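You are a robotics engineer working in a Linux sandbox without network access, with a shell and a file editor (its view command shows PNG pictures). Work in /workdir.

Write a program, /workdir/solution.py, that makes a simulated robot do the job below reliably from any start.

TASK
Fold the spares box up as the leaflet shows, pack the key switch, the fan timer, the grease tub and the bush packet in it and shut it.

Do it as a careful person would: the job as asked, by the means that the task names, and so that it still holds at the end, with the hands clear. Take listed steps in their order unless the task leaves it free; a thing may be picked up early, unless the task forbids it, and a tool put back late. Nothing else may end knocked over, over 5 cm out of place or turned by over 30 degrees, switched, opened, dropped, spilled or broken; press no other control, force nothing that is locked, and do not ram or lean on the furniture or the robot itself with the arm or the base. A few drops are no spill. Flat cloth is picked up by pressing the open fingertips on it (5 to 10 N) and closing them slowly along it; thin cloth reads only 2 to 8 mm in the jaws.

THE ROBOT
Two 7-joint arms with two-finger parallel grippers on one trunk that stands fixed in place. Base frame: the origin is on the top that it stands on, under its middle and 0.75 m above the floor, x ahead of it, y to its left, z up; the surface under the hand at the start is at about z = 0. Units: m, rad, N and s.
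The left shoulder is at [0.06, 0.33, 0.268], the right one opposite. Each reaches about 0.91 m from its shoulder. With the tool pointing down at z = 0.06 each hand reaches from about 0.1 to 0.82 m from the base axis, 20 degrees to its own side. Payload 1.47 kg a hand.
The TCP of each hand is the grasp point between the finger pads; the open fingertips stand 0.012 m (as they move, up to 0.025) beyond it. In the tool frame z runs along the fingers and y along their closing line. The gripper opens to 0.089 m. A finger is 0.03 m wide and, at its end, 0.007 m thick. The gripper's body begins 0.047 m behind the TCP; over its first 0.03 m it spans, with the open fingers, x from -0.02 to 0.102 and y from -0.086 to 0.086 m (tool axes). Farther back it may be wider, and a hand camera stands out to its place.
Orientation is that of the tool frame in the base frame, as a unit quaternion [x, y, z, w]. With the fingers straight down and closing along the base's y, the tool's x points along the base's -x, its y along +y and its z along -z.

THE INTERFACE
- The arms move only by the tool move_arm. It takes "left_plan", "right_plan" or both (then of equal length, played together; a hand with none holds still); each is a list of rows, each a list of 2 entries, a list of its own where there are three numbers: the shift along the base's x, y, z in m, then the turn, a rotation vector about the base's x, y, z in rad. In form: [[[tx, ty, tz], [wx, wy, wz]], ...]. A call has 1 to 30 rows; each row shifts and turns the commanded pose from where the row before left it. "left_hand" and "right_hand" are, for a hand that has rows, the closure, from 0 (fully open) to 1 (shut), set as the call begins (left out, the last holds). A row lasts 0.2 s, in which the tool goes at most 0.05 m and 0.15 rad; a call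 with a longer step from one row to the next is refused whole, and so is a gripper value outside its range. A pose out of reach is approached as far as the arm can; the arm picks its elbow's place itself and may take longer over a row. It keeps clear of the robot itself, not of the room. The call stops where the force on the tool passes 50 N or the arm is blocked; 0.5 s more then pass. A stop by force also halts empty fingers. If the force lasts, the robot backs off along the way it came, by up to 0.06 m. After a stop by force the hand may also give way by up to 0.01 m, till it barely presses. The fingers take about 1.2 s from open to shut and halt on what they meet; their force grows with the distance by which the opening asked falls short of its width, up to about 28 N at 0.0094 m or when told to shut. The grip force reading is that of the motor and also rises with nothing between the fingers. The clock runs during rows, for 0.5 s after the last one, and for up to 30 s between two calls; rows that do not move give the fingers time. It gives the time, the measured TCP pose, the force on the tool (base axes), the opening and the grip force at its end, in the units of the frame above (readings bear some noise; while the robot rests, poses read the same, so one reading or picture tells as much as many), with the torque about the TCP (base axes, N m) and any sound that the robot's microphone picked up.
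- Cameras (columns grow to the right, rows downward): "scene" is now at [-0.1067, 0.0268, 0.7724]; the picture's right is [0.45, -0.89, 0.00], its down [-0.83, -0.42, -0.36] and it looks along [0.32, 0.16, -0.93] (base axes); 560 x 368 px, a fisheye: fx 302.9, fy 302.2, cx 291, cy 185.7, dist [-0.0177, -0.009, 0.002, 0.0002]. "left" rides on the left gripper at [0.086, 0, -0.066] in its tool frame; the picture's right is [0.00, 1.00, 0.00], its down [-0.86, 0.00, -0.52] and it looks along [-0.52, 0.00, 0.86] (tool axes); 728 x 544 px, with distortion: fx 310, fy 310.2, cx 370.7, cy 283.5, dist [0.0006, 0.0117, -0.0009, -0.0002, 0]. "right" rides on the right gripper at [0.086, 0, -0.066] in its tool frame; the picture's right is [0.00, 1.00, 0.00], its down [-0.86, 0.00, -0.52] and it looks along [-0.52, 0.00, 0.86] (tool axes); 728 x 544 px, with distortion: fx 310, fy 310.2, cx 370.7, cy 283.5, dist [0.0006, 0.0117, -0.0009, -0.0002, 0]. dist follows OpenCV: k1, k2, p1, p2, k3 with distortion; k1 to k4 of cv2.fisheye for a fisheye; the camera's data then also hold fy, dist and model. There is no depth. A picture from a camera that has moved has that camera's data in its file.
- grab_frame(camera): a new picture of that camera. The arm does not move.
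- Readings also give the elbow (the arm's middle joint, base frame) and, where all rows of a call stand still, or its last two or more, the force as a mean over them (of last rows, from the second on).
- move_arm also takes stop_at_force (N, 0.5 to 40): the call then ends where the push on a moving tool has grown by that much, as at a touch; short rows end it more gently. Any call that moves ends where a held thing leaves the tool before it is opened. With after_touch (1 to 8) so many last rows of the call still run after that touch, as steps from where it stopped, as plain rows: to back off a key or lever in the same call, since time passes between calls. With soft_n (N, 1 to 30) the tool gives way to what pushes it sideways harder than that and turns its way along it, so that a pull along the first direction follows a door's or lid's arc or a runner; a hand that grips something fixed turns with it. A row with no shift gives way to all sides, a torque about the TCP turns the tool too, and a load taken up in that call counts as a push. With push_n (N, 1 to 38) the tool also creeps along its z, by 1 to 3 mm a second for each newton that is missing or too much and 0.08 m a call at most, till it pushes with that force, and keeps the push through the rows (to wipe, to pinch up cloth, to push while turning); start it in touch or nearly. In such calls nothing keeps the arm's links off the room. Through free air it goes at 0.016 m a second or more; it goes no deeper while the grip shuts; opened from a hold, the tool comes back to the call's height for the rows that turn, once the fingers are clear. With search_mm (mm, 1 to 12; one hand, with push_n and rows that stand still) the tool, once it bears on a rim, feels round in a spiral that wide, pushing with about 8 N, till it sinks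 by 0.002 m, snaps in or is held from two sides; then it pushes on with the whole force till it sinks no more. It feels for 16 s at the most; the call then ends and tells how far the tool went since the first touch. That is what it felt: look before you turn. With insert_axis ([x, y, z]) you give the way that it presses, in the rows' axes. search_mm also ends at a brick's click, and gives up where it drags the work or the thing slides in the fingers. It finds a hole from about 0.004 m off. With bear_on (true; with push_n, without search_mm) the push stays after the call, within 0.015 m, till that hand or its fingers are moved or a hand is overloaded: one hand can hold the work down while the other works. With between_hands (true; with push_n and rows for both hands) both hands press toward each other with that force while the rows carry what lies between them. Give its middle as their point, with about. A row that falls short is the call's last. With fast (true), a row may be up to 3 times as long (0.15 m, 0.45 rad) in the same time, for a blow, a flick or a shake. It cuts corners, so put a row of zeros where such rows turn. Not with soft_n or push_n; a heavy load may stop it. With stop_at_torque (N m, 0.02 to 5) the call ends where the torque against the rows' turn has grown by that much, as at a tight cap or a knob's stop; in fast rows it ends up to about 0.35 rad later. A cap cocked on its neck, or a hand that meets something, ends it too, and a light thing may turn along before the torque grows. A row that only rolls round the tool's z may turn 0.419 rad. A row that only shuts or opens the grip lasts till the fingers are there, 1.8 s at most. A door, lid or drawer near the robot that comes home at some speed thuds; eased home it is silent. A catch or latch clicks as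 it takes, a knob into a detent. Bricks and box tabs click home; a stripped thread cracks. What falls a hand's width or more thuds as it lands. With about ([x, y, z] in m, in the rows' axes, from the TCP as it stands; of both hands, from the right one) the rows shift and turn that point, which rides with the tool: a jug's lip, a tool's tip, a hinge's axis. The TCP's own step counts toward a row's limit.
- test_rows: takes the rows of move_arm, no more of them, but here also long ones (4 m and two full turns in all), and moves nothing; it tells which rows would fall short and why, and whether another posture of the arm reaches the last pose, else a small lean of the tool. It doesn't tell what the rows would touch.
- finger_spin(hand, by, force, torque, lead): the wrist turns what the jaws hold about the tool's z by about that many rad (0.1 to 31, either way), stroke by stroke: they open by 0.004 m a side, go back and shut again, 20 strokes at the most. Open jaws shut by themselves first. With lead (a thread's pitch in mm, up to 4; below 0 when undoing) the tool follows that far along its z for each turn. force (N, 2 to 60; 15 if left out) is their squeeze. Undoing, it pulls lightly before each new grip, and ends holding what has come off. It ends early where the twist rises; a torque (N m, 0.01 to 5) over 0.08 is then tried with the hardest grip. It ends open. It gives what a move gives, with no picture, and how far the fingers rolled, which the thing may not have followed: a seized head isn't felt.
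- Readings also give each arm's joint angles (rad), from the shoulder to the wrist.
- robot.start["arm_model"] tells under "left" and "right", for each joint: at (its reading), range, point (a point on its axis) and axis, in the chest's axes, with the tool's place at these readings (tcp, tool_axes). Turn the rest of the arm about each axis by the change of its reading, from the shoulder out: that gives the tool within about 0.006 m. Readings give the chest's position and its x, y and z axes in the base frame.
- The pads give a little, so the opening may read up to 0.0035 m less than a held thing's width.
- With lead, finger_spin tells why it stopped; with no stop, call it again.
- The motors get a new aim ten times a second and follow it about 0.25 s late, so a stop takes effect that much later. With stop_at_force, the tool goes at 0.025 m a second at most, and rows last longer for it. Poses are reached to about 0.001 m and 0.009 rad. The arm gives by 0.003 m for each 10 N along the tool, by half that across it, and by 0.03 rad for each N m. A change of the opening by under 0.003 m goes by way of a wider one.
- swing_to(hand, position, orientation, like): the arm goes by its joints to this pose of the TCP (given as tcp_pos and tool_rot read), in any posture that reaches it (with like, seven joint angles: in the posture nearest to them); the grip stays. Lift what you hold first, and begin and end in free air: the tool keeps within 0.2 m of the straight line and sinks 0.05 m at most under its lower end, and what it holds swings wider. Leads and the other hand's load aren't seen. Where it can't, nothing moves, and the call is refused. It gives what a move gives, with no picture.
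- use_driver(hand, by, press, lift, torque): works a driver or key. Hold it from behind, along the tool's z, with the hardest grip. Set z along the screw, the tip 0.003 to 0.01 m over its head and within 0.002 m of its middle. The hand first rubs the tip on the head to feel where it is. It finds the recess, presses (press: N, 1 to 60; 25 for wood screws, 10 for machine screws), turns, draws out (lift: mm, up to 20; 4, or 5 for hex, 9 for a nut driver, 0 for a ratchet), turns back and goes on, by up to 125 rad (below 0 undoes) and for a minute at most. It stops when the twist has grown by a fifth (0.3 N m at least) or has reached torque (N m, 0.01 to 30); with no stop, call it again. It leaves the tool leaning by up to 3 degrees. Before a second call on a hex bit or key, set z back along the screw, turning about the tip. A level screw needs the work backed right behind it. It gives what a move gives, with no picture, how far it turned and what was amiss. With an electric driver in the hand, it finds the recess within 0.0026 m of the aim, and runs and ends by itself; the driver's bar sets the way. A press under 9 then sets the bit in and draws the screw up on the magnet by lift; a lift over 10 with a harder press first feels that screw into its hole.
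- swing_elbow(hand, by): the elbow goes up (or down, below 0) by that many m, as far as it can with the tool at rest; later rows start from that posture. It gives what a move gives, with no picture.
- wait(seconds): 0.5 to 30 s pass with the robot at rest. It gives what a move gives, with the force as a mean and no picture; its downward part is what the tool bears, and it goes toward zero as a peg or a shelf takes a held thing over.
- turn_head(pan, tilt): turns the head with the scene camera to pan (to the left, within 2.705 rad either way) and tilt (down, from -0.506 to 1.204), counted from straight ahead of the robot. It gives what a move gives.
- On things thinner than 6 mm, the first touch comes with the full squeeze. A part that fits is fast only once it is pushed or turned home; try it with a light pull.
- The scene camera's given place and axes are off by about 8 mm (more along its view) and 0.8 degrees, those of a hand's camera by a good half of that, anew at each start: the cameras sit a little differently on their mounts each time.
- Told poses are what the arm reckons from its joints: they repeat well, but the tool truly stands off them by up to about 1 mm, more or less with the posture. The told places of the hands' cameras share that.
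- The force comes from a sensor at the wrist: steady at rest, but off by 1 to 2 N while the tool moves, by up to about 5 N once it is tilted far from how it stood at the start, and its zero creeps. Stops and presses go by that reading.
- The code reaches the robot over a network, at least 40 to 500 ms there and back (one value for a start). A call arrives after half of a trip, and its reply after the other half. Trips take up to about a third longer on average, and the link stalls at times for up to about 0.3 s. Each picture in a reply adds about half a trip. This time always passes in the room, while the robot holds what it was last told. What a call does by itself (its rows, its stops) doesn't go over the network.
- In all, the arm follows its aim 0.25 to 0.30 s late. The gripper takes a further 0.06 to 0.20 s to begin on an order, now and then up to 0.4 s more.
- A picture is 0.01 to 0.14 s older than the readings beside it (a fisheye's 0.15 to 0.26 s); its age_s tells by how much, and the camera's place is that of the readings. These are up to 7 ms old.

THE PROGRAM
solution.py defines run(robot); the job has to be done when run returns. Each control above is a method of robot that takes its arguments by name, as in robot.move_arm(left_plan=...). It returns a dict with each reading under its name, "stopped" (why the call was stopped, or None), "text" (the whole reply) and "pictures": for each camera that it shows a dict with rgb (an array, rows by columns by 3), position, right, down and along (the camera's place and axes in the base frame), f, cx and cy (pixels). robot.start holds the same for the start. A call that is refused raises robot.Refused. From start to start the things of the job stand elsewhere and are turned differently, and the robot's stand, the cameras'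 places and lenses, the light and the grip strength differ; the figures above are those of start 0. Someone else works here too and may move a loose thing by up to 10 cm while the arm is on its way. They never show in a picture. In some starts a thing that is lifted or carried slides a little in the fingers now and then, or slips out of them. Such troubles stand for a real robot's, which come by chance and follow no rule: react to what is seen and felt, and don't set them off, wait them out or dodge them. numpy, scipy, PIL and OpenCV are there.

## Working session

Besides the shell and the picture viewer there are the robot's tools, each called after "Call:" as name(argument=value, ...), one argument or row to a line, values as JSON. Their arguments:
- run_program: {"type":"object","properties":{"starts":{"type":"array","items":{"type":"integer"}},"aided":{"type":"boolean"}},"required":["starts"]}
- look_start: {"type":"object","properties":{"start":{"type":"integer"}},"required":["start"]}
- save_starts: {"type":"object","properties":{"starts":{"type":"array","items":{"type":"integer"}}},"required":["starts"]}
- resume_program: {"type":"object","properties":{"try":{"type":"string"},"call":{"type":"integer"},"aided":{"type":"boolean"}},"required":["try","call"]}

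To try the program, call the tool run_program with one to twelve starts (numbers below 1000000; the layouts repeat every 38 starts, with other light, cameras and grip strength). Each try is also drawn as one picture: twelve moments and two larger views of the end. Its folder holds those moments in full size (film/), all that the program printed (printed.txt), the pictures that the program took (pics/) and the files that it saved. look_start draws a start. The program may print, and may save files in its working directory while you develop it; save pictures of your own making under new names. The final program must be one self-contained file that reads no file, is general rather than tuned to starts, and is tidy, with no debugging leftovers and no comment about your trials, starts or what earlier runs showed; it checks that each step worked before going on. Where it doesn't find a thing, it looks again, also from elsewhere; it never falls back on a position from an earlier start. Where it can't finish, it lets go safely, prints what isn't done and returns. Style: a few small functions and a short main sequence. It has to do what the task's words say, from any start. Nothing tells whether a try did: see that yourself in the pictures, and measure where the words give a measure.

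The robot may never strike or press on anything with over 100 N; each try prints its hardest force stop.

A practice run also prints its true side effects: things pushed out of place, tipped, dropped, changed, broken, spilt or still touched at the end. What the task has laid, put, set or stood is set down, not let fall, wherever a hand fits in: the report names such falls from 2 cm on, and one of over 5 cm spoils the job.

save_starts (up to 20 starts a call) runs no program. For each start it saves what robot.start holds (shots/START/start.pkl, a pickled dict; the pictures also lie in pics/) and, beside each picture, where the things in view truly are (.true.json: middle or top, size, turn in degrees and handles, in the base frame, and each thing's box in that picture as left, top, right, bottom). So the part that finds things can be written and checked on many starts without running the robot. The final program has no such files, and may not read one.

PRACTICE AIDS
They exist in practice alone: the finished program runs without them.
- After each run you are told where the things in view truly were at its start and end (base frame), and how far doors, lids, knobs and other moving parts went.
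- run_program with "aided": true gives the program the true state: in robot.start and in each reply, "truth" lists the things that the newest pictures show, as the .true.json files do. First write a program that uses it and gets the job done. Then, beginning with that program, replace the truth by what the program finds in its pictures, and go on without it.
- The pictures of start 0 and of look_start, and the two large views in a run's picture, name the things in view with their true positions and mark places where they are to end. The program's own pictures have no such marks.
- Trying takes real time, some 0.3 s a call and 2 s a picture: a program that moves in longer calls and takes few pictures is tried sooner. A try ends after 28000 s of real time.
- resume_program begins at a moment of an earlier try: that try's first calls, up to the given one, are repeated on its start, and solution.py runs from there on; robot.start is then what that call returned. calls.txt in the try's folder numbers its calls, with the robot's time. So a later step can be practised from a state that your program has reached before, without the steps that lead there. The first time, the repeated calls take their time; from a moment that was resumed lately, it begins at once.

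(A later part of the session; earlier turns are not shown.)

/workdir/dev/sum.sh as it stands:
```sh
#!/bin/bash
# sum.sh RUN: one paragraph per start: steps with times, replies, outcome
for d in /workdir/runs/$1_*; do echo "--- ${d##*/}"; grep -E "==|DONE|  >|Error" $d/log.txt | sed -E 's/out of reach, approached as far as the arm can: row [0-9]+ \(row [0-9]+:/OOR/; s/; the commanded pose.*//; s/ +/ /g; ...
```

```bash
cd /workdir; bash dev/sum.sh 042 "push|pressed|touch" 1300
```

```text
--- 042_start15
[93] far side t=171|[118] near side t=214|[143] near back ear t=258|[153] far back ear t=280|[163] far front ear t=301|[173] near front ear t=323|[184] front wall t=346|[211] > stop (left hand): the held thing left the tool|[212] > stop (left hand): the held thing left the tool|[224] > heard: click, click|[228] far wing t=418|[262] tuck t=481|[296] near wing t=537|[321] near wing t=584|[347] near wing t=630|[372] near wing t=675|[397] NOT DONE the near wing could not be folded|[397] bush packet t=721|[426] bush packet t=754|[453] bush packet t=785|[482] bush packet t=815|[510] bush packet t=846|[537] bush packet t=878|[566] bush packet t=909|[595] NOT DONE the bush packet could not be packed|
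--- 042_start2
[71] far side t=112|[96] near side t=156|[121] near back ear t=201|[131] far back ear t=222|[135] > stop (right hand): F passed its limit at 56 N (the readings are from after the stop)|[141] far front ear t=242|[151] near front ear t=264|[161] near front ear t=286|[172] front wall t=310|[199] > stop (left hand): the held thing left the tool|[200] > stop (left hand): the held thing left the tool|[212] > heard: click, click|[216] far wing t=382|[250] tuck t=446|[284] near wing t=505|[309] back wall t=552|[329] back wall t=590|[348] key switch t=630|[369] fan timer t=667|[390] grease tub t=701|[410] bush packet t=733|[430] lid t=766|[476] > right hand OOR the arm would meet the robot's body; short by 0.0 m and 0.122 rad)|[477] > left hand OOR the arm would meet the other arm; short by 0.031 m and 0.0 rad)|[478] > left hand OOR the arm would meet the other arm; short by 0.004 m and 0.0 rad)|[478] NOT DONE a hand did not get to its place|
--- 042_start22
[105] far side t=189|[130] near side t=234|[155] near back ear t=280|[165] far back ear t=302|[169] > stop (right hand): F passed its limit at 56 N (the readings are from after the stop)|[175] far front ear t=321|[179] > stop (left hand): F passed its limit at 52 N (the readings are from after the stop)|[185] near front ear t=341|[195] front wall t=364|[223] > stop (left hand): F passed its limit at 52 N (the readings are from after the stop)|[224] > stop (left hand): F passed its limit at 55 N (the readings are from after the stop)|[225] > stop (left hand): F passed its limit at 64 N (the readings are from after the stop)|[262] front wall t=479|[299] front wall t=542|[337] front wall t=609|[374] NOT DONE the front wall could not be folded|[374] bush packet t=673|
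--- 042_start29
[134] far side t=273|[160] near side t=320|[161] > right hand OOR the arm would meet the robot's body; short by 0.032 m and 0.017 rad)|[162] > right hand OOR the arm would meet the robot's body; short by 0.041 m and 0.017 rad)|[163] > right hand OOR the arm would meet the robot's body; short by 0.041 m and 0.017 rad)|[163] NOT DONE a hand did not get to its place|[163] bush packet t=328|
--- 042_start31
[84] far side t=150|[109] near side t=194|[134] near back ear t=240|[144] far back ear t=262|[154] far front ear t=284|[158] > stop (left hand): F passed its limit at 57 N (the readings are from after the stop)|[164] near front ear t=304|[174] near front ear t=326|[184] near front ear t=350|[196] front wall t=375|[202] > stop (right hand): F passed its limit at 56 N (the readings are from after the stop)|[241] front wall t=489|[245] > stop (right hand): F passed its limit at 52 N (the readings are from after the stop)|[248] > stop (right hand): F passed its limit at 53 N (the readings are from after the stop)|[262] > stop (left hand): F passed its limit at 55 N (the readings are from after the stop)|[263] > stop (left hand): F passed its limit at 58 N (the readings are from after the stop)|[264] > stop (left hand): F passed its limit at 53 N (the readings are from after the stop)|[265] > stop (left hand): F passed its limit at 50 N (the readings are from after the stop)|[279] front wall t=553|[283] > stop (right hand): F passed its limit at 56 N (the readings are from after the stop)|[286] > stop (right hand): F passed its limit at 54 N (the readings are from after the stop)|[317] front wall t=617|[355] NOT DONE the front wall could not be folded|[355] bush packet t=690|[365] > l
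--- 042_start37
[117] far side t=225|[142] near side t=266|[167] near side t=310|[192] near back ear t=352|[202] far back ear t=374|[212] far front ear t=395|[222] near front ear t=416|[232] front wall t=438|[258] > stop (left hand): the held thing left the tool|[272] > heard: click, click|[276] far wing t=506|[301] tuck t=550|[335] near wing t=605|[360] near wing t=648|[385] back wall t=691|[388] > stop (left hand): F passed its limit at 51 N (the readings are from after the stop)|[391] > stop (left hand): F passed its limit at 60 N (the readings are from after the stop)|[393] > stop (left hand): F passed its limit at 54 N (the readings are from after the stop)|[406] back wall t=727|[414] > stop (left hand): F passed its limit at 54 N (the readings are from after the stop)|[425] key switch t=767|[447] fan timer t=809|[469] grease tub t=844|[491] bush packet t=879|[521] bush packet t=913|[551] bush packet t=948|[579] bush packet t=980|[609] bush packet t=1015|[639] bush packet t=1051|[667] bush packet t=1084|[697] NOT DONE the bush packet could not be packed|
```

```bash
cd /workdir
cat dev/raw.py; for n in 2 22 31; do echo "-- $n"; sed -n '/== near back ear/,/== front wall/p' runs/042_start$n/log.txt | grep -v -E "scan" | sed -E 's/\[ *[-0-9. ]+\] err//; s/; the commanded.*//; s/\(the readings.*//' | cut -c1-170; done
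```

```text
import sys,json,numpy as np
np.set_printoptions(precision=1,suppress=True,linewidth=200)
run,a,b=sys.argv[1],int(sys.argv[2]),int(sys.argv[3])
for l in open(f'/workdir/runs/{run}/raw.txt'):
    r=json.loads(l)
    if a<=r['call']<=b and 'left_tcp_pos' in r:
        print(r['call'],r['name'],r['opts'],r['clock'],(r.get('stopped') or '')[:30])
        for h in sys.argv[4:] or ('left','right'): print('   ',h,np.array(r[h+'_tcp_pos'])*1000,np.array(r[h+'_contact_force']),round(r[h+'_width']*1000,1),np.round(r[h+'_joint angles'],2).tolist())
-- 2
[121] == near back ear t=201
[124] pinch 2.9 [ 0.   0.4 -0.3]
[125] ear [ 0.7 -0.1  0.1] [19.9  1.8] False
[131]   fit q=96  [-1.2 -1.  -0.8] FS=86/87 NS=85/86 FFE=-24/-24 NFE=-23/-22 FBE=-24/-24 NBE=82/81
[131] == far back ear t=222
[134] pinch 7.7 [ 3.3 -3.2  2.4]
[135]   > stopped in row 14 (right hand): the force on the tool passed its limit at 56 N 
[135] ear [ 1.1 -0.4  0.2] [ 0. -5.] False
[141]   fit q=96  [-1.  -0.7  0.1] FS=86/86 NS=86/86 FFE=-22/-22 NFE=-23/-22 FBE=82/62 NBE=82/80
[141] == far front ear t=242
[144] pinch 2.9 [0.4 0.1 0. ]
[145] ear [-0.5  0.5 -0.4] [0. 5.] False
[151]   fit q=95  [-0.8 -0.9  0. ] FS=85/86 NS=86/86 FFE=83/82 NFE=-22/-22 FBE=83/62 NBE=81/80
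[151] == near front ear t=264
[154] pinch 2.9 [ 0.1 -0.2  0.1]
[155] ear [ 0.4  1.1 -0.5] [ 0. 22.] True
[161]   fit q=95  [-0.4 -0.3 -0.2] FS=85/86 NS=86/86 FFE=83/82 NFE=41/81 FBE=83/62 NBE=81/80
[161] == near front ear t=286
[164] pinch 2.9 [ 0.3 -0.3  0.1]
[166] ear [ 1.5  3.7 -0.7] [ 0. 23.] True
[172]   fit q=94  [-0.8 -1.1 -0.2] FS=85/86 NS=86/86 FFE=84/82 NFE=82/85 FBE=83/62 NBE=81/80
[172] == front wall t=310
-- 22
[155] == near back ear t=280
[158] pinch 2.8 [ 0.4 -0.4  0.8]
[159] ear [ 0.5 -0.1 -0.1] [21.   8.6] False
[165]   fit q=95  [-1.  -0.  -0.1] FS=87/88 NS=85/86 FFE=-27/-26 NFE=-23/-23 FBE=-24/-26 NBE=82/82
[165] == far back ear t=302
[168] pinch 8.0 [ 3.5 -3.4  2.6]
[169]   > stopped in row 14 (right hand): the force on the tool passed its limit at 56 N 
[169] ear [ 1.  -0.2 -0.3] [ 0. -5.] False
[175]   fit q=93  [-1.  -0.   0.2] FS=86/87 NS=85/86 FFE=-26/-26 NFE=-23/-22 FBE=82/68 NBE=82/82
[175] == far front ear t=321
[178] pinch 6.9 [2.8 1.8 4.3]
[179]   > stopped in row 13 (left hand): the force on the tool passed its limit at 52 N 
[179] ear [-0.5 -0.9 -1. ] [0. 5.] False
[185]   fit q=94  [-0.5 -0.2 -0. ] FS=87/88 NS=85/86 FFE=82/76 NFE=-22/-22 FBE=82/68 NBE=82/81
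[185] == near front ear t=341
[188] pinch 2.8 [0.2 0.  0.1]
[189] ear [ 2.1  2.2 -0.1] [ 0. 25.] True
[195]   fit q=92  [-1.3  0.3  0.4] FS=87/88 NS=86/86 FFE=82/75 NFE=82/79 FBE=82/67 NBE=81/81
[195] == front wall t=364
-- 31
[134] == near back ear t=240
[137] pinch 2.7 [-0.1 -0.1 -0.3]
[138] ear [ 0.8 -0.2  0.4] [ 2.9 -2.2] False
[144]   fit q=96  [-0.8 -0.7 -0.3] FS=87/88 NS=85/85 FFE=-26/-26 NFE=-21/-20 FBE=-26/-26 NBE=82/80
[144] == far back ear t=262
[147] pinch 6.1 [ 2.7 -2.5  4.4]
[148] ear [0.  0.  0.9] [ 0. -5.] False
[154]   fit q=95  [-0.6 -0.4 -0.2] FS=85/86 NS=85/85 FFE=-25/-25 NFE=-21/-20 FBE=82/76 NBE=81/79
[154] == far front ear t=284
[157] pinch 5.4 [2.4 3.2 6.1]
[158]   > stopped in row 13 (left hand): the force on the tool passed its limit at 57 N 
[158] ear [ 1.5  0.9 -0.5] [0. 5.] False
[164]   fit q=91  [-1.1  0.  -0.3] FS=87/88 NS=85/85 FFE=82/75 NFE=-19/-20 FBE=82/75 NBE=82/79
[164] == near front ear t=304
[167] pinch 2.7 [0.2 1.  0.6]
[168] ear [ 0.3  0.4 -0.3] [0. 9.] False
[174]   fit q=93  [-0.5 -0.5 -0.3] FS=87/87 NS=85/86 FFE=82/74 NFE=33/79 FBE=82/75 NBE=81/79
[174] == near front ear t=326
[177] pinch 2.7 [-0.3  0.3  0.7]
[178] ear [ 1.4  1.9 -2.3] [ 0. 19.] True
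[184]   fit q=94  [-0.9 -0.8 -0.2] FS=87/87 NS=85/85 FFE=82/74 NFE=42/85 FBE=82/75 NBE=81/79
[184] == near front ear t=350
[187] pinch 2.7 [0.3 0.1 0.4]
[189] ear [ 0.6  2.4 -0.5] [ 0. 19.] True
[196]   fit q=93  [-0.8 -0.3 -0.1] FS=87/87 NS=85/85 FFE=82/74 NFE=82/86 FBE=82/75 NBE=81/79
[196] == front wall t=375
```

```bash
cd /workdir && python3 dev/raw.py 042_start2 132 136 | cut -c1-150; python3 dev/raw.py 042_start2 143 145 | cut -c1-150; grep -h -E "^\[[0-9]+\] (pinch [0-9.]+ \[|ear)" runs/040_start{22,37}/log.txt runs/042_start{15,37}/log.txt | awk '{printf "%s | ", $0} END {print ""}'; grep -n "fit q" runs/042_start2/log.txt | sed -n 9,12p | cut -c1-80
```

```text
132 move_arm {'left_hand': 0.550561797752809, 'right_hand': 1.0} 227.4 
    left [ 377.6 -134.2   40. ] [ 0.1  0.2 -0.1] 40.0 [0.8, 0.47, 0.15, 2.11, 0.45, 0.32, 2.1]
    right [ 411.4 -270.    57.4] [-0.1  3.1 22.1] 0.0 [-0.21, -0.04, 0.35, 2.66, 0.2, 0.51, 1.18]
133 move_arm {} 228.3 
    left [ 377.5 -134.4   41.3] [-0.2  0.3 -0.5] 40.0 [0.8, 0.47, 0.15, 2.11, 0.45, 0.32, 2.1]
    right [ 411.5 -270.1   57.3] [-1.   8.1 40.7] 0.0 [-0.21, -0.04, 0.36, 2.67, 0.21, 0.5, 1.18]
134 move_arm {'left_hand': 1.0} 230.7 
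    left [ 380.7 -136.8   44.1] [ 3.3 -3.2  2.4] 7.7 [0.81, 0.47, 0.14, 2.09, 0.44, 0.35, 2.12]
    right [ 409.3 -271.4   57.4] [-5.7  5.1 45.4] 0.0 [-0.21, -0.05, 0.35, 2.67, 0.21, 0.51, 1.18]
135 move_arm {} 234.2 stopped in row 14 (right hand)
    left [ 379.7 -127.5   42.9] [ 0.1  0.9 -0.8] 2.9 [0.78, 0.45, 0.17, 2.13, 0.45, 0.31, 2.05]
    right [ 352.6 -269.7   55.2] [ 1.1 -0.4  0.2] 0.0 [-0.15, -0.24, 0.38, 2.88, 0.34, 0.47, 1.15]
136 move_arm {} 236.4 
    left [ 378.8 -128.7   43.5] [ 0.   0.4 -0.4] 2.9 [0.78, 0.45, 0.17, 2.13, 0.46, 0.31, 2.05]
    right [ 340.7 -255.1   46.6] [ 0.3 -0.3  0.2] 0.0 [-0.11, -0.22, 0.39, 2.88, 0.38, 0.47, 1.15]
143 move_arm {} 247.7 
    left [405.2 -66.2  46.4] [-0.2  0.4 -0.2] 0.0 [0.79, 0.42, 0.05, 2.08, 0.06, 0.58, 1.99]
    right [ 376.5 -203.7   40.9] [0.5 0.5 0.4] 40.0 [-0.08, -0.03, 0.37, 2.74, 0.85, 0.47, 1.11]
144 move_arm {'right_hand': 1.0} 250.2 
    left [405.2 -66.3  46.5] [-0.2  0.4 -0.2] 0.0 [0.79, 0.42, 0.05, 2.08, 0.06, 0.58, 1.99]
    right [ 376.3 -203.9   40.8] [0.4 0.1 0. ] 2.9 [-0.08, -0.03, 0.37, 2.74, 0.85, 0.47, 1.11]
145 move_arm {} 256.8 
    left [ 345.9 -109.1   46.5] [-0.5  0.5 -0.4] 0.0 [0.91, 0.41, 0.07, 2.1, 0.03, 0.56, 2.16]
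    right [ 376.2 -204.2   40.6] [ 0.9 -0.1  0.1] 2.9 [-0.08, -0.03, 0.37, 2.74, 0.85, 0.47, 1.11]
[182] pinch 2.8 [ 0.8 -0.5  1. ] | [183] ear [ 0.7 -0.2  0. ] [15.1  2.8] False | [193] pinch 2.8 [ 0.8 -0.2  0.7] | [194] ear [-0.5 -0.1 -0.1] [ 0. -5.] False | [203] pinch 2.8 [ 0.  -0.1  0.1] | [204] ear [-0.1  0.2  0.5] [0. 5.] False | [213] pinch 2.8 [0.2 0.2 0.1] | [214] ear [1.4 0.  0.1] [ 0. 20.] True | [197] pinch 2.7 [ 0.6 -0.1  0.1] | [198] ear [ 0.8 -0.6  0.1] [  0. -20.] True | [209] pinch 2.7 [1.  0.4 0. ] | [210] ear [-0.3 -0.4 -0.1] [ 0. -5.] False | [220] pinch 2.7 [ 0.2 -0.3  0. ] | [221] ear [ 0.2  0.4 -0.4] [0. 5.] False | [231] pinch 2.7 [ 0.2 -0.5  0. ] | [232] ear [ 1.1  0.4 -0.4] [11.8  2.6] False | [146] pinch 2.7 [0.8 0.  1.2] | [147] ear [ 0.6 -0.7 -0.1] [15.8 -2.8] False | [156] pinch 2.7 [ 0.5 -0.1  1.1] | [157] ear [-0.6 -0.5  0.1] [ 0. -5.] False | [166] pinch 2.7 [-0.5  0.7  3. ] | [167] ear [-0.1  0.   0.5] [0. 5.] False | [176] pinch 2.7 [ 0.2 -0.3 -0.2] | [177] ear [1.8 4.5 0.7] [ 0. 24.] True | [231] pinch 9.6 [ 0.  -0.4  0.2] | [265] pinch 9.6 [-0.2 -0.4  0.3] | [195] pinch 2.7 [ 1.  -0.1  0. ] | [196] ear [ 1.5 -3.9 -0.8] [  0. -24.] True | [205] pinch 2.7 [1.  0.4 0.2] | [206] ear [-0.5 -0.5 -0.2] [ 0. -5.] False | [215] pinch 2.7 [ 0.2 -0.4 -0.2] | [216] ear [ 0.   0.4 -0.2] [0. 5.] False | [225] pinch 2.7 [ 0.  -0.4  0.1] | [226] ear [1.1 0.5 0.1] [18.5  0.6] False | [304] pinch 9.6 [0.7 0.  0.1] | 
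41:[141]   fit q=96 [ 290.  -159.7   -0.9] err [-1.  -0.7  0.1] FS=86/86 NS=86/8
46:[151]   fit q=95 [ 290.2 -162.9   -2. ] err [-0.8 -0.9  0. ] FS=85/86 NS=86/8
51:[161]   fit q=95 [ 287.6 -168.3   -1.2] err [-0.4 -0.3 -0.2] FS=85/86 NS=86/8
56:[172]   fit q=94 [ 285.2 -173.1   -0.2] err [-0.8 -1.1 -0.2] FS=85/86 NS=86/8
```

```bash
cd /workdir; ls; wc -l src/*; cat src/10_motion.py
```

```text
dev
pics
runs
shots
solution.py
src
start0
  180 src/10_motion.py
  187 src/20_vision.py
   99 src/24_table.py
   47 src/26_things.py
   81 src/28_bench.py
  338 src/30_ops.py
  104 src/40_pack.py
   26 src/90_main.py
 1062 total
from collections import namedtuple

import cv2
import numpy as np
from scipy import ndimage
from scipy.spatial.transform import Rotation

LEFT, RIGHT = 'left', 'right'
OTHER = {LEFT: RIGHT, RIGHT: LEFT}
BASES = {LEFT: np.array([60, 330]), RIGHT: np.array([60, -330])}
TIP = 24.0
HALF_FINGER = 15.4
WRIST = 271.0
NEAREST = 215.0
HIGH = 225.0


class Unfinished(Exception):
    """A step of the job could not be done."""


def unit(degrees):
    return np.array([np.cos(np.radians(degrees)), np.sin(np.radians(degrees))])


def distance(points, point):
    return np.linalg.norm(points - point, axis=-1)


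def turned(points, degrees):
    c, s = unit(degrees)
    return np.asarray(points, float) @ np.array([[c, s], [-s, c]])


def heading(hand, xy):
    """The direction from an arm's base to a place on the table."""
    away = np.asarray(xy) - BASES[hand]
    return np.degrees(np.arctan2(away[..., 1], away[..., 0]))


def lean_turn(lean):
    return Rotation.from_rotvec([-lean[1], lean[0], 0], degrees=True)


def attitude(pose):
    return lean_turn(pose[4:]) * Rotation.from_euler('xz', [180, pose[3]], degrees=True)


def tcp(pose):
    return (pose[:3] - attitude(pose).apply([0, 0, TIP])) / 1000


def place(frame, xy, z, azimuth, lean=(0, 0)):
    """A hand pose given in a frame (x, y, yaw) on the table."""
    return np.array([*(frame[:2] + turned(xy, frame[2])), z, azimuth + frame[2], *turned(lean, frame[2])])


def shortening(width):
    """How far fingers opened to this width end short of shut ones."""
    return 54.2 - np.sqrt(55 ** 2 - (width / 2 - 9) ** 2)


def row_count(span, step, turn):
    most = turn if np.abs(np.delete(span, 3)).max() > 1e-6 else 22
    return int(max(np.linalg.norm(span[:3]) / step, np.linalg.norm(span[3:]) / most)) + 1


def rows(poses):
    return [[(tcp(b) - tcp(a)).tolist(), (attitude(b) * attitude(a).inv()).as_rotvec().tolist()]
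            for a, b in zip(poses, poses[1:])]


class Arms:
    def __init__(self, robot):
        self.robot = robot
        self.reply = dict(robot.start)
        self.aim = {hand: self.pose(hand) for hand in (LEFT, RIGHT)}

    def pose(self, hand):
        rotation = Rotation.from_quat(self.reply[hand + '_tool_rot'])
        down = rotation.apply([0, 0, 1])
        slant = np.hypot(down[0], down[1]) + 1e-9
        lean = -down[:2] / slant * np.degrees(np.arctan2(slant, -down[2]))
        x = (lean_turn(lean).inv() * rotation).apply([1, 0, 0])
        least = -225 if hand == LEFT else -135
        azimuth = (np.degrees(np.arctan2(x[1], x[0])) - least) % 360 + least
        return np.array([*(1000 * np.array(self.reply[hand + '_tcp_pos']) + TIP * down), azimuth, *lean])

    def force(self, hand):
        return np.array(self.reply[hand + '_contact_force'])

    def width(self, hand):
        return 1000 * self.reply[hand + '_width']

    def play(self, paths, step=44, turn=8, width=None, **options):
        """Moves the hands through their poses, in step with each other; tells whether they got to the end."""
        line = [np.array([self.aim[hand] for hand in paths])]
        for poses in map(np.array, zip(*paths.values())):
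            count = max(row_count(span, step, turn) for span in poses - line[-1])
            line += list(np.linspace(line[-1], poses, count + 1)[1:])
        if width is not None:
            widths = width if isinstance(width, dict) else dict.fromkeys(paths, width)
            options.update({hand + '_hand': float(np.clip(1 - widths[hand] / 89, 0, 1)) for hand in paths})
        for first in range(0, len(line) - 1, 30):
            plans = {hand + '_plan': rows(np.array(line)[first:first + 31, i]) for i, hand in enumerate(paths)}
            self.reply.update(self.robot.move_arm(**plans, **options))
            short = bool(self.reply['stopped']) or 'out of reach' in self.reply['text']
            if short:
                break
        for hand, poses in paths.items():
            self.aim[hand] = self.pose(hand) if short or 'push_n' in options else poses[-1]
        return not short

    def move(self, hand, *poses, **options):
        return self.play({hand: poses}, **options)

    def touch(self, hand, pose, force=2.0, step=3):
        """Goes toward the pose till the hand meets something; tells whether it did."""
        self.move(hand, pose, step=step, stop_at_force=force)
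        return bool(self.reply['stopped'])

    def raised(self, hand, z):
        pose = self.aim[hand].copy()
        pose[2] = max(pose[2], z)
        return pose

    def over(self, hand, pose, z):
        """The way to a pose from above, crossing at height z or more; the hand spins where it is highest."""
        start, above = self.raised(hand, z), pose.copy()
        above[2] = max(pose[2], z)
        spun = (start if start[2] >= above[2] else above).copy()
        bearing = heading(hand, spun[:2])
        spun[3] = np.clip(above[3] if start[2] >= above[2] else start[3], bearing - 165, bearing + 165)
        return [start, spun, above, pose]

    def travel(self, goals, z=70, slack=4, **options):
        """Takes the hands over what stands on the table to their goals."""
        for _ in range(3):
            arrived = self.play({hand: self.over(hand, pose, z) for hand, pose in goals.items()}, **options)
            self.aim.update({hand: self.pose(hand) for hand in goals})
            if arrived and self.play({hand: [pose] for hand, pose in goals.items()}):
                return
        if max(distance(self.pose(hand), pose) for hand, pose in goals.items()) > slack:
            raise Unfinished('a hand did not get to its place')

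    def lift(self, hand, z=70):
        for _ in range(3):
            if self.move(hand, self.raised(hand, z)):
                break
        self.aim[hand] = self.pose(hand)

    def swing(self, hand, pose):
        """Goes to the pose by the joints, with the elbow straight over the line from the shoulder to the hand."""
        side, bearing = -1 if hand == LEFT else 1, heading(hand, pose[:2])
        self.reply.update(self.robot.swing_to(
            hand=hand, position=tcp(pose).tolist(), orientation=attitude(pose).as_quat().tolist(),
            like=[side * np.radians(bearing), 0, 0, 2.5, 0, 0.8, side * np.radians(bearing - pose[3])]))
        self.aim[hand] = self.pose(hand)

    def hover(self, goals, by_joints=False):
        """Takes the hands, shut, to places high over the table, and sets their elbows straight there."""
        if not by_joints:
            self.travel(goals, z=110, slack=50, width=0)
        for hand, pose in goals.items():
            if by_joints or abs(self.reply[hand + '_joint angles'][2]) > 0.3:
                self.swing(hand, pose)

    def press(self, hand, force, rounds=4):
        """Moves on till what the hand touches pushes back with this force."""
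        for _ in range(rounds):
            shift = np.clip(0.35 * (self.force(hand) - force), -6, 6)
            self.move(hand, *[self.aim[hand] + [*shift, 0, 0, 0]] * 2, step=4)

    def bear(self, hand, force):
        """Presses down, and keeps pressing till that hand is moved again."""
        self.press(hand, [0, 0, force])
        log('pressed', self.force(hand), self.pose(hand))
        along = force * np.cos(np.radians(np.hypot(*self.aim[hand][4:])))
        self.move(hand, *[self.aim[hand]] * 3, push_n=float(along), bear_on=True)
        log('bear', self.force(hand), self.pose(hand))
```

```bash
cd /workdir; cat src/30_ops.py
```

```text
ANGLES = range(1, 100, 8)
FRONT_STATES = [dict.fromkeys(('front wall', 'wall top', 'inner wall'), angle) for angle in ANGLES]
LID_STATES = [{'back wall': wall, 'lid': lid} for wall in ANGLES for lid in ANGLES]
SPOTS = np.array(across([(45, 138), (100, 95), (103, 35), (103, -30), (100, -88), (88, -195), (35, -255),
                         (40, -150), (40, -60), (40, 60)]))


def from_arm(hand, tip, points):
    """How far points are from the line between an arm's base and its fingertips."""
    arm, away = tip - BASES[hand], points - BASES[hand]
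    share = np.clip(np.sum(arm * away, -1) / np.sum(arm * arm, -1), 0, 1)
    return distance(away, share[..., None] * arm)


def best_spots(path):
    """Two spots on the blank, far apart, that the hands can follow along the most of the path, and how far."""
    tips = spread_out(SPOTS, path)
    left, right = tips[:, :, None], tips[:, None]
    fine = (left[..., 1] - right[..., 1] > 70)
    for hand, own, other in ((LEFT, left, right), (RIGHT, right, left)):
        fine &= (np.abs(distance(own, BASES[hand]) - 400) < 192) & (own[..., 0] > 70)
        fine &= (distance(own, 0) > 125) & (from_arm(hand, own, other) > 175)
    counts = np.logical_and.accumulate(fine).sum(0)
    merit = (counts + 1) * np.interp(distance(SPOTS[:, None], SPOTS), (175, 200, 260, 400), (0, 0.6, 1, 1.02))
    i, j = np.unravel_index(merit.argmax(), merit.shape)
    return {LEFT: SPOTS[i], RIGHT: SPOTS[j]}, counts[i, j]


def over_spots(spots, box, z):
    return {hand: np.array([*place(box, spot, z, 0)[:3], 75 if hand == LEFT else -75, 0, 0])
            for hand, spot in spots.items()}


def slide(arms, spots, path):
    """Presses both hands' fingertips on the flat blank and slides it along the path."""
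    arms.travel(over_spots(spots, path[0], CARD + 4))
    arms.play({hand: [arms.aim[hand]] * 5 for hand in spots}, push_n=6)
    z = {hand: arms.aim[hand][2] for hand in spots}
    log('press', z[LEFT], z[RIGHT], arms.force(LEFT), arms.force(RIGHT))
    arms.play({hand: [over_spots(spots, box, z[hand])[hand] for box in path] for hand in spots}, step=4, push_n=6)
    log('slid', arms.force(LEFT), arms.force(RIGHT))
    arms.travel({hand: arms.raised(hand, 200) for hand in spots})


def near(box, goal, mm, degrees):
    return distance(box[:2], goal[:2]) < mm and abs(box[2] - goal[2]) < degrees


def bring_blank(bench):
    """Slides the blank to where there is room to fold it, with its lid to the right."""
    goal = best_place(bench.room, FLAT_ROOM, (305, 0))
    for _ in range(16):
        bench.box[2] = (bench.box[2] + 180) % 360 - 180
        if near(bench.box, goal, 8, 3):
            return
        path = slide_path(bench.room, bench.box, goal)
        spots, count = best_spots(path)
        log('slide', goal, *spots.values(), count, path[count - 1], clearance(bench.room, BLANK, path).min())
        if count < 2:
            break
        bench.arms.hover(over_spots(spots, path[0], 200))
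        seen = bench.glance()
        if seen and near(bench.box, path[0], 25, 6):
            path += np.linspace(bench.box - path[0], 0, len(path))
            slide(bench.arms, spots, path[:count])
            bench.box = path[count - 1]
            seen = bench.glance()
        if not seen:
            bench.survey()
    raise Unfinished('the blank could not be slid to a free place')


def prepare(bench):
    bench.survey()
    for _ in range(3):
        bring_blank(bench)
        if bench.calibrate(RIGHT) and bench.calibrate(LEFT):
            bring_blank(bench)
            return bench.look()
        bench.survey()
    raise Unfinished('the blank cannot be made out')


def hold(bench, hand, ready, spot, azimuth, lean=(0, 0), force=34, z=CARD):
    """Pins the box down with the shut fingers of one hand, with the other one at its ready pose."""
    lean = bench.leaning(hand, [spot], lean)
    pin = bench.pose(spot, z + 2.5 + np.hypot(*lean) / 6, azimuth, lean)
    bench.arms.travel({hand: pin, OTHER[hand]: ready}, width=0)
    bench.arms.bear(hand, force)


def crease(bench, hand, pin, name, along, azimuth, preload, angle, length=None):
    """Lifts a flap by its edge with the side of the shut fingers, folds it over to the angle and holds it there."""
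    arms, (_, outward, root, outline) = bench.arms, PANELS[name]
    length = length or max(outline @ unit(outward)) - root
    out, hinge = unit(outward), np.abs(unit(outward + 90))
    lean = bench.leaning(hand, [along * hinge + (root + r) * out for r in (-10, 20, length + 20)], toward=hinge)

    def at(r, z):
        return bench.pose(along * hinge + (r + HALF_FINGER) * out, z, azimuth, lean)

    def reach(pose):
        return turned(pose[:2] - bench.box[:2], -bench.box[2]) @ out - HALF_FINGER

    def behind(a):
        c, s = unit(a)
        return at(root + (length - 9) * c + 1.5 * s, table + 1 + (length - 9) * s - 1.5 * c)

    edge = root + length
    hold(bench, OTHER[hand], at(edge + 9, 7), *pin)
    if not arms.touch(hand, at(edge + 9, -4), step=2):
        return
    table = arms.pose(hand)[2]
    if bench.folds.get(name, 0) < 55:
        arms.move(hand, at(edge + 9, table + 0.3), at(edge - 1, table + 0.3), step=3)
        arms.press(hand, [*(preload * unit(outward + bench.box[2])), 2], rounds=5)
        root += np.clip(reach(arms.pose(hand)) - edge, -2.5, 2.5)
        arm, low = max(reach(arms.aim[hand]) - root, length - 13), arms.aim[hand][2]
        log('edge', table, reach(arms.pose(hand)) - edge, arms.force(hand), length - arm, low, arms.pose(hand)[2], lean)
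        arms.move(hand, *[at(root + r, low + z) for r, z in arm * unit(np.arange(3, 65, 3)).T], step=6)
        log('lifted', arms.force(hand))
    else:
        arms.move(hand, at(edge + 9, table + 5), at(root + length * 0.6, table + 15), step=10)
    arms.move(hand, *[behind(a) for a in np.arange(72, angle, 8)], behind(angle), step=10)
    if angle > 100:
        asked = angle
        for _ in range(4):
            held = np.degrees(np.arctan2(arms.pose(hand)[2] - table - 1, reach(arms.pose(hand)) - root)) + 2.5
            asked += np.clip(angle - held, -6, 6)
            arms.move(hand, *[behind(asked)] * 5)
        log('held', held, asked, arms.force(hand))
        arms.move(hand, *[behind(a) for a in np.linspace(angle, 90, 5)], at(root + length / 2, length), step=12)


def fold_side(bench, name, effort):
    own, s = (RIGHT, 1) if bench.box[1] < 40 else (LEFT, -1)
    if name == 'far side':
        crease(bench, OTHER[own], [(-45, -45 * s), -45 * s], name, 45 * s, -180 * s, 11 + effort, 151 + effort)
    else:
        crease(bench, own, [(35, 50 * s), 70 * s, (15, 3 * s)], name, 40 * s, 180 * s, 11 + effort, 151 + effort)
    bench.folds.update({name.replace('side', ear): -9 for ear in ('front ear', 'back ear')})


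def pinch(arms, goals, hand, width=40):
    """Takes the hands to their goals and shuts one of them on card; gives the thickness that it holds."""
    arms.travel(goals, z=80, width={other: width * (other == hand) for other in goals})
    arms.move(hand, *[goals[hand]] * 5, width=0)
    log('pinch', arms.width(hand), arms.force(hand))
    return arms.width(hand)


def let_go(arms, hand, width=40):
    arms.move(hand, *[arms.aim[hand]] * 4, width=width)


def fold_ear(bench, name, effort):
    """Sweeps an ear in, well past square, while the other hand holds its side upright."""
    arms, sx, sy = bench.arms, 1 if 'far' in name else -1, 1 if 'front' in name else -1
    hand = LEFT if sy > 0 else RIGHT
    bearing = heading(hand, bench.pose((120 * sx, 100 * sy), 0, 0)[:2]) - bench.box[2]
    azimuth = sy * min(70, 135 + sy * bearing)

    def spot(a, gap=0.0):
        along, normal = unit(a)[::-1] * [-sx, sy], unit(a) * [sx, sy]
        bulk = np.abs(turned(normal, -azimuth)) @ [HALF_FINGER, 6]
        return np.array([86.5 * sx, 68 * sy]) + 34 * along + (bulk + 1.5 + gap) * normal

    cramped = distance(bench.pose((86.5 * sx, -35 * sy), 0, 0)[:2], BASES[OTHER[hand]]) < 270
    held = (86.5 * sx, -sy * (20 if cramped else 35))
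    slant = bench.leaning(OTHER[hand], [held], (0, 0 if cramped else -20 * sy), toward=(0, 1))
    grip = bench.pose(held, 18, -90 * sy, slant)
    spots = [spot(-22, 8), *map(spot, np.linspace(-10, 140 + 2 * effort, 14))]
    lean = bench.leaning(hand, spots, slant + (0, sy * (19 if cramped else 25)))
    poses = [bench.pose(xy - 12 * np.tan(np.radians(lean)), 23, azimuth, lean) for xy in spots]
    if pinch(arms, {OTHER[hand]: grip, hand: poses[0]}, OTHER[hand]) > 0.8:
        arms.move(hand, *poses, *poses[-1:] * 14, step=10)
        log('ear', arms.force(hand), lean, cramped)
        arms.move(hand, *poses[-1:-5:-1], step=10)
    let_go(arms, OTHER[hand])


def roll_front(bench, name, effort):
    """Raises the front wall, rolls the inner wall over the ears, pinches it home and presses its tabs in."""
    arms = bench.arms

    def at(y, z, azimuth=0):
        return bench.pose((0, y), z, azimuth)

    pin = [(0, -56), 0, (0, -22), 28]
    if bench.folds.get('wall top', 0) < 25:
        crease(bench, LEFT, pin, 'front wall', 0, 90, 8 + effort, 90, length=94.5)
    else:
        hold(bench, RIGHT, at(185, 110, 90), *pin)
        arms.move(LEFT, at(185, 15, 90), at(92, 25, 90), at(90, 84, 90), step=8)
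    arms.move(LEFT, *[at(y, z, 90) for y, z in ((88, 84), (72, 82), (59, 73), (45, 62), (47, 55))], step=6)
    log('rolled', arms.force(LEFT))
    arms.touch(LEFT, at(52, 42, 90), force=7)
    log('topped', arms.force(LEFT), arms.pose(LEFT)[2])
    arms.move(LEFT, at(45, 49, 90), at(36, 49), step=6)
    for inner, z, width in ((36, 49, 14), (36, 49, 30), (35, 49, 45), (35, 49, 58), (35, 41, 58), (35, 38, 44),
                            (38, 32, 38), (43, 24, 33), (48, 18, 28)):
        arms.move(LEFT, *[at(inner + width / 2, z - shortening(width))] * 2, width=width, step=6)
        log('jaws', inner, z, arms.force(LEFT))
    arms.move(LEFT, at(61, 12), at(60, 6), step=4)
    for width in (0, 0, 0, 5, 8.5, 12, 36):
        arms.move(LEFT, *[at(68, 6)] * 3, width=width)
        log('pinch', width, arms.width(LEFT), arms.force(LEFT))
    arms.lift(LEFT)
    arms.travel({LEFT: at(66, 56, 90)}, width=0)
    arms.touch(LEFT, at(66, 25, 90), force=25)
    log('seated', arms.force(LEFT), arms.pose(LEFT)[2])
    bench.folds.update({part: 90 for part in PANELS if 'front ear' in part or part in ('wall top', 'inner wall')})
    bench.folds.update({'far side': 89, 'near side': 89})


def make_room(bench, points, wish):
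    """Draws the box by its front wall to a place with room for these points of its frame."""
    arms, goal = bench.arms, best_place(bench.room, points, wish)
    for _ in range(3):
        if near(bench.box, goal, 12, 6):
            return
        log('carry', goal, clearance(bench.room, points, goal))
        grip, end = bench.pose((0, 68), 20, 0), place(goal, (0, 68), 20, 0)
        if 6 < pinch(arms, {RIGHT: bench.pose((0, -200), HIGH, -90), LEFT: grip}, LEFT) < 14:
            arms.move(LEFT, end, step=15, turn=4)
            bench.box = goal
        let_go(arms, LEFT)
        bench.look()


def fold_wing(bench, name, effort):
    if name == 'far wing':
        make_room(bench, FAR_WING_ROOM, (305, 110))
        crease(bench, LEFT, [(-30, -220), -45, (0, -18)], name, -165, -180, 11 + effort, 155 + effort)
    else:
        make_room(bench, NEAR_WING_ROOM, (350, 110))
        crease(bench, RIGHT, [(35, -150), 70, (15, 3)], name, -165, 180, 11 + effort, 155 + effort)


def fold_tuck(bench, name, effort):
    make_room(bench, NEAR_WING_ROOM, (350, 110))
    crease(bench, RIGHT, [(20, -170), 0, (0, 25)], name, -25, -90, 13 + effort, 140 + effort)


def on_lid(wall, lid, r, off):
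    """The y and z of a point r along the lid and off its middle plane, with the two folds at these angles."""
    frame = panel_frames([0, 0, 0], {'back wall': wall, 'lid': lid})['lid']
    return on_panel(frame, (0, -117 - r), off)[1:]


def lift_lid(bench, name, effort):
    """Pulls the lid up by its tuck, so that it stays high enough for a finger to get under it."""
    arms, wall, lid = bench.arms, bench.folds.get('back wall', 0), bench.folds.get('lid', 0)

    def grip(a):
        y, z = on_lid(wall + a, lid, 134, 17)
        return bench.pose((-20, y), z, 0, (0, wall + lid + 0.7 * a - 10))

    top = 60 + 2 * effort - wall - lid
    hold(bench, LEFT, grip(0) + [0, 0, 70, 0, 0, 0], (0, 30), 0, (0, 24), force=25)
    arms.travel({RIGHT: grip(0)}, width=40)
    arms.move(RIGHT, *[grip(0)] * 4, width=0)
    log('tuck pinch', arms.width(RIGHT))
    arms.move(RIGHT, *map(grip, np.linspace(0, top, 13)), *[grip(top)] * 15, step=12)
    log('lid up', arms.force(RIGHT))
    arms.move(RIGHT, *map(grip, np.linspace(top, top - 28, 7)), step=12)
    arms.move(RIGHT, *[arms.aim[RIGHT]] * 3, width=40)
    arms.move(RIGHT, arms.aim[RIGHT] + [*(50 * attitude(arms.aim[RIGHT]).apply([0, 0, -1])), 0, 0, 0])
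    arms.lift(RIGHT, 170)
    bench.folds['lid'] = 15


def behind_lid(bench, wall, lid, r, lean, gap=0.0):
    """The right hand's pose with the fingertips' front corner on the lid's outer face."""
    y, z = on_lid(wall, lid, r, -CARD / 2 - gap) + HALF_FINGER * unit(lean) * [-1, 1]
    return bench.pose((-10, y), z, -90, (0, lean))


def push_upright(bench, *pin):
    """Gets the right fingers under the lid and pushes until the back wall stands."""
    arms, wall, lid = bench.arms, bench.folds['back wall'], bench.folds['lid']
    ready = behind_lid(bench, wall, lid, 131, -40, 12) + [*turned((0, -45), bench.box[2]), 0, 0, 0, 0]
    hold(bench, LEFT, np.array([*ready[:2], HIGH, *ready[3:]]), *pin)
    arms.move(RIGHT, ready)
    arms.move(RIGHT, behind_lid(bench, wall, lid, 115, -40, 12), step=10)
    log('under', arms.force(RIGHT), arms.pose(RIGHT))
    arms.move(RIGHT, *[behind_lid(bench, a, lid, 115, -40, 12) for a in np.arange(wall, 62 - 0.75 * lid, 6)],
              behind_lid(bench, 50, 20, 90, -40), behind_lid(bench, 58, 15, 50, -38), step=10)
    log('behind', arms.force(RIGHT))
    arms.move(RIGHT, behind_lid(bench, 75, 15, 50, -30), behind_lid(bench, 90, 22, 50, -20), step=8)
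    log('upright', arms.force(RIGHT)); snap(arms, LEFT)


def raise_back(bench, name, effort):
    arms = bench.arms
    push_upright(bench, (0, 20), 0, (0, 22), 25)
    arms.move(RIGHT, *[arms.aim[RIGHT]] * 15, behind_lid(bench, 65, 15, 50, -35), behind_lid(bench, 40, 10, 60, -40),
              behind_lid(bench, 25, 5, 170, -30), step=12)
    arms.lift(RIGHT, HIGH)


def shut_lid(bench, name, effort):
    """Lowers the lid with one hand while the other steadies the box and then guides the tuck in."""
    arms = bench.arms

    def lower(*angles):
        arms.move(RIGHT, *[behind_lid(bench, 90, a, 50, -15) for a in angles], step=5)
        log('lower', angles[-1], arms.force(RIGHT), arms.force(LEFT)); snap(arms, LEFT)

    def guide(y, z):
        return bench.pose((30, y + HALF_FINGER), z, 90, (5, 5))

    push_upright(bench, (30, 79), 90, (5, 12), 14, 49)
    lower(35, 48, 58)
    arms.move(LEFT, arms.raised(LEFT, 55), guide(80, 54), step=5)
    lower(64)
    arms.move(LEFT, guide(60.5, 53), step=4)
    lower(72, 80)
    arms.move(LEFT, guide(110, 80))
    arms.touch(RIGHT, behind_lid(bench, 90, 105, 50, -15), force=12)
    log('pressed', arms.force(RIGHT), arms.pose(RIGHT)[2])
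    arms.move(RIGHT, *[arms.aim[RIGHT]] * 10, arms.raised(RIGHT, 70), step=4)
    bench.folds['back wall'] = 88


def fold(bench, name, action, rest, least, trials=None):
    """Does one fold, measures how it rests, and does it again, harder, while it falls short."""
    trials = trials or [{name: angle} for angle in ANGLES]
    for effort in range(4):
        mark(bench, name)
        action(bench, name, effort)
        bench.folds[name] = rest
        bench.look(trials)
        if sum(bench.folds[part] for part in trials[0]) >= least:
            return
    raise Unfinished(f'the {name} could not be folded')
```

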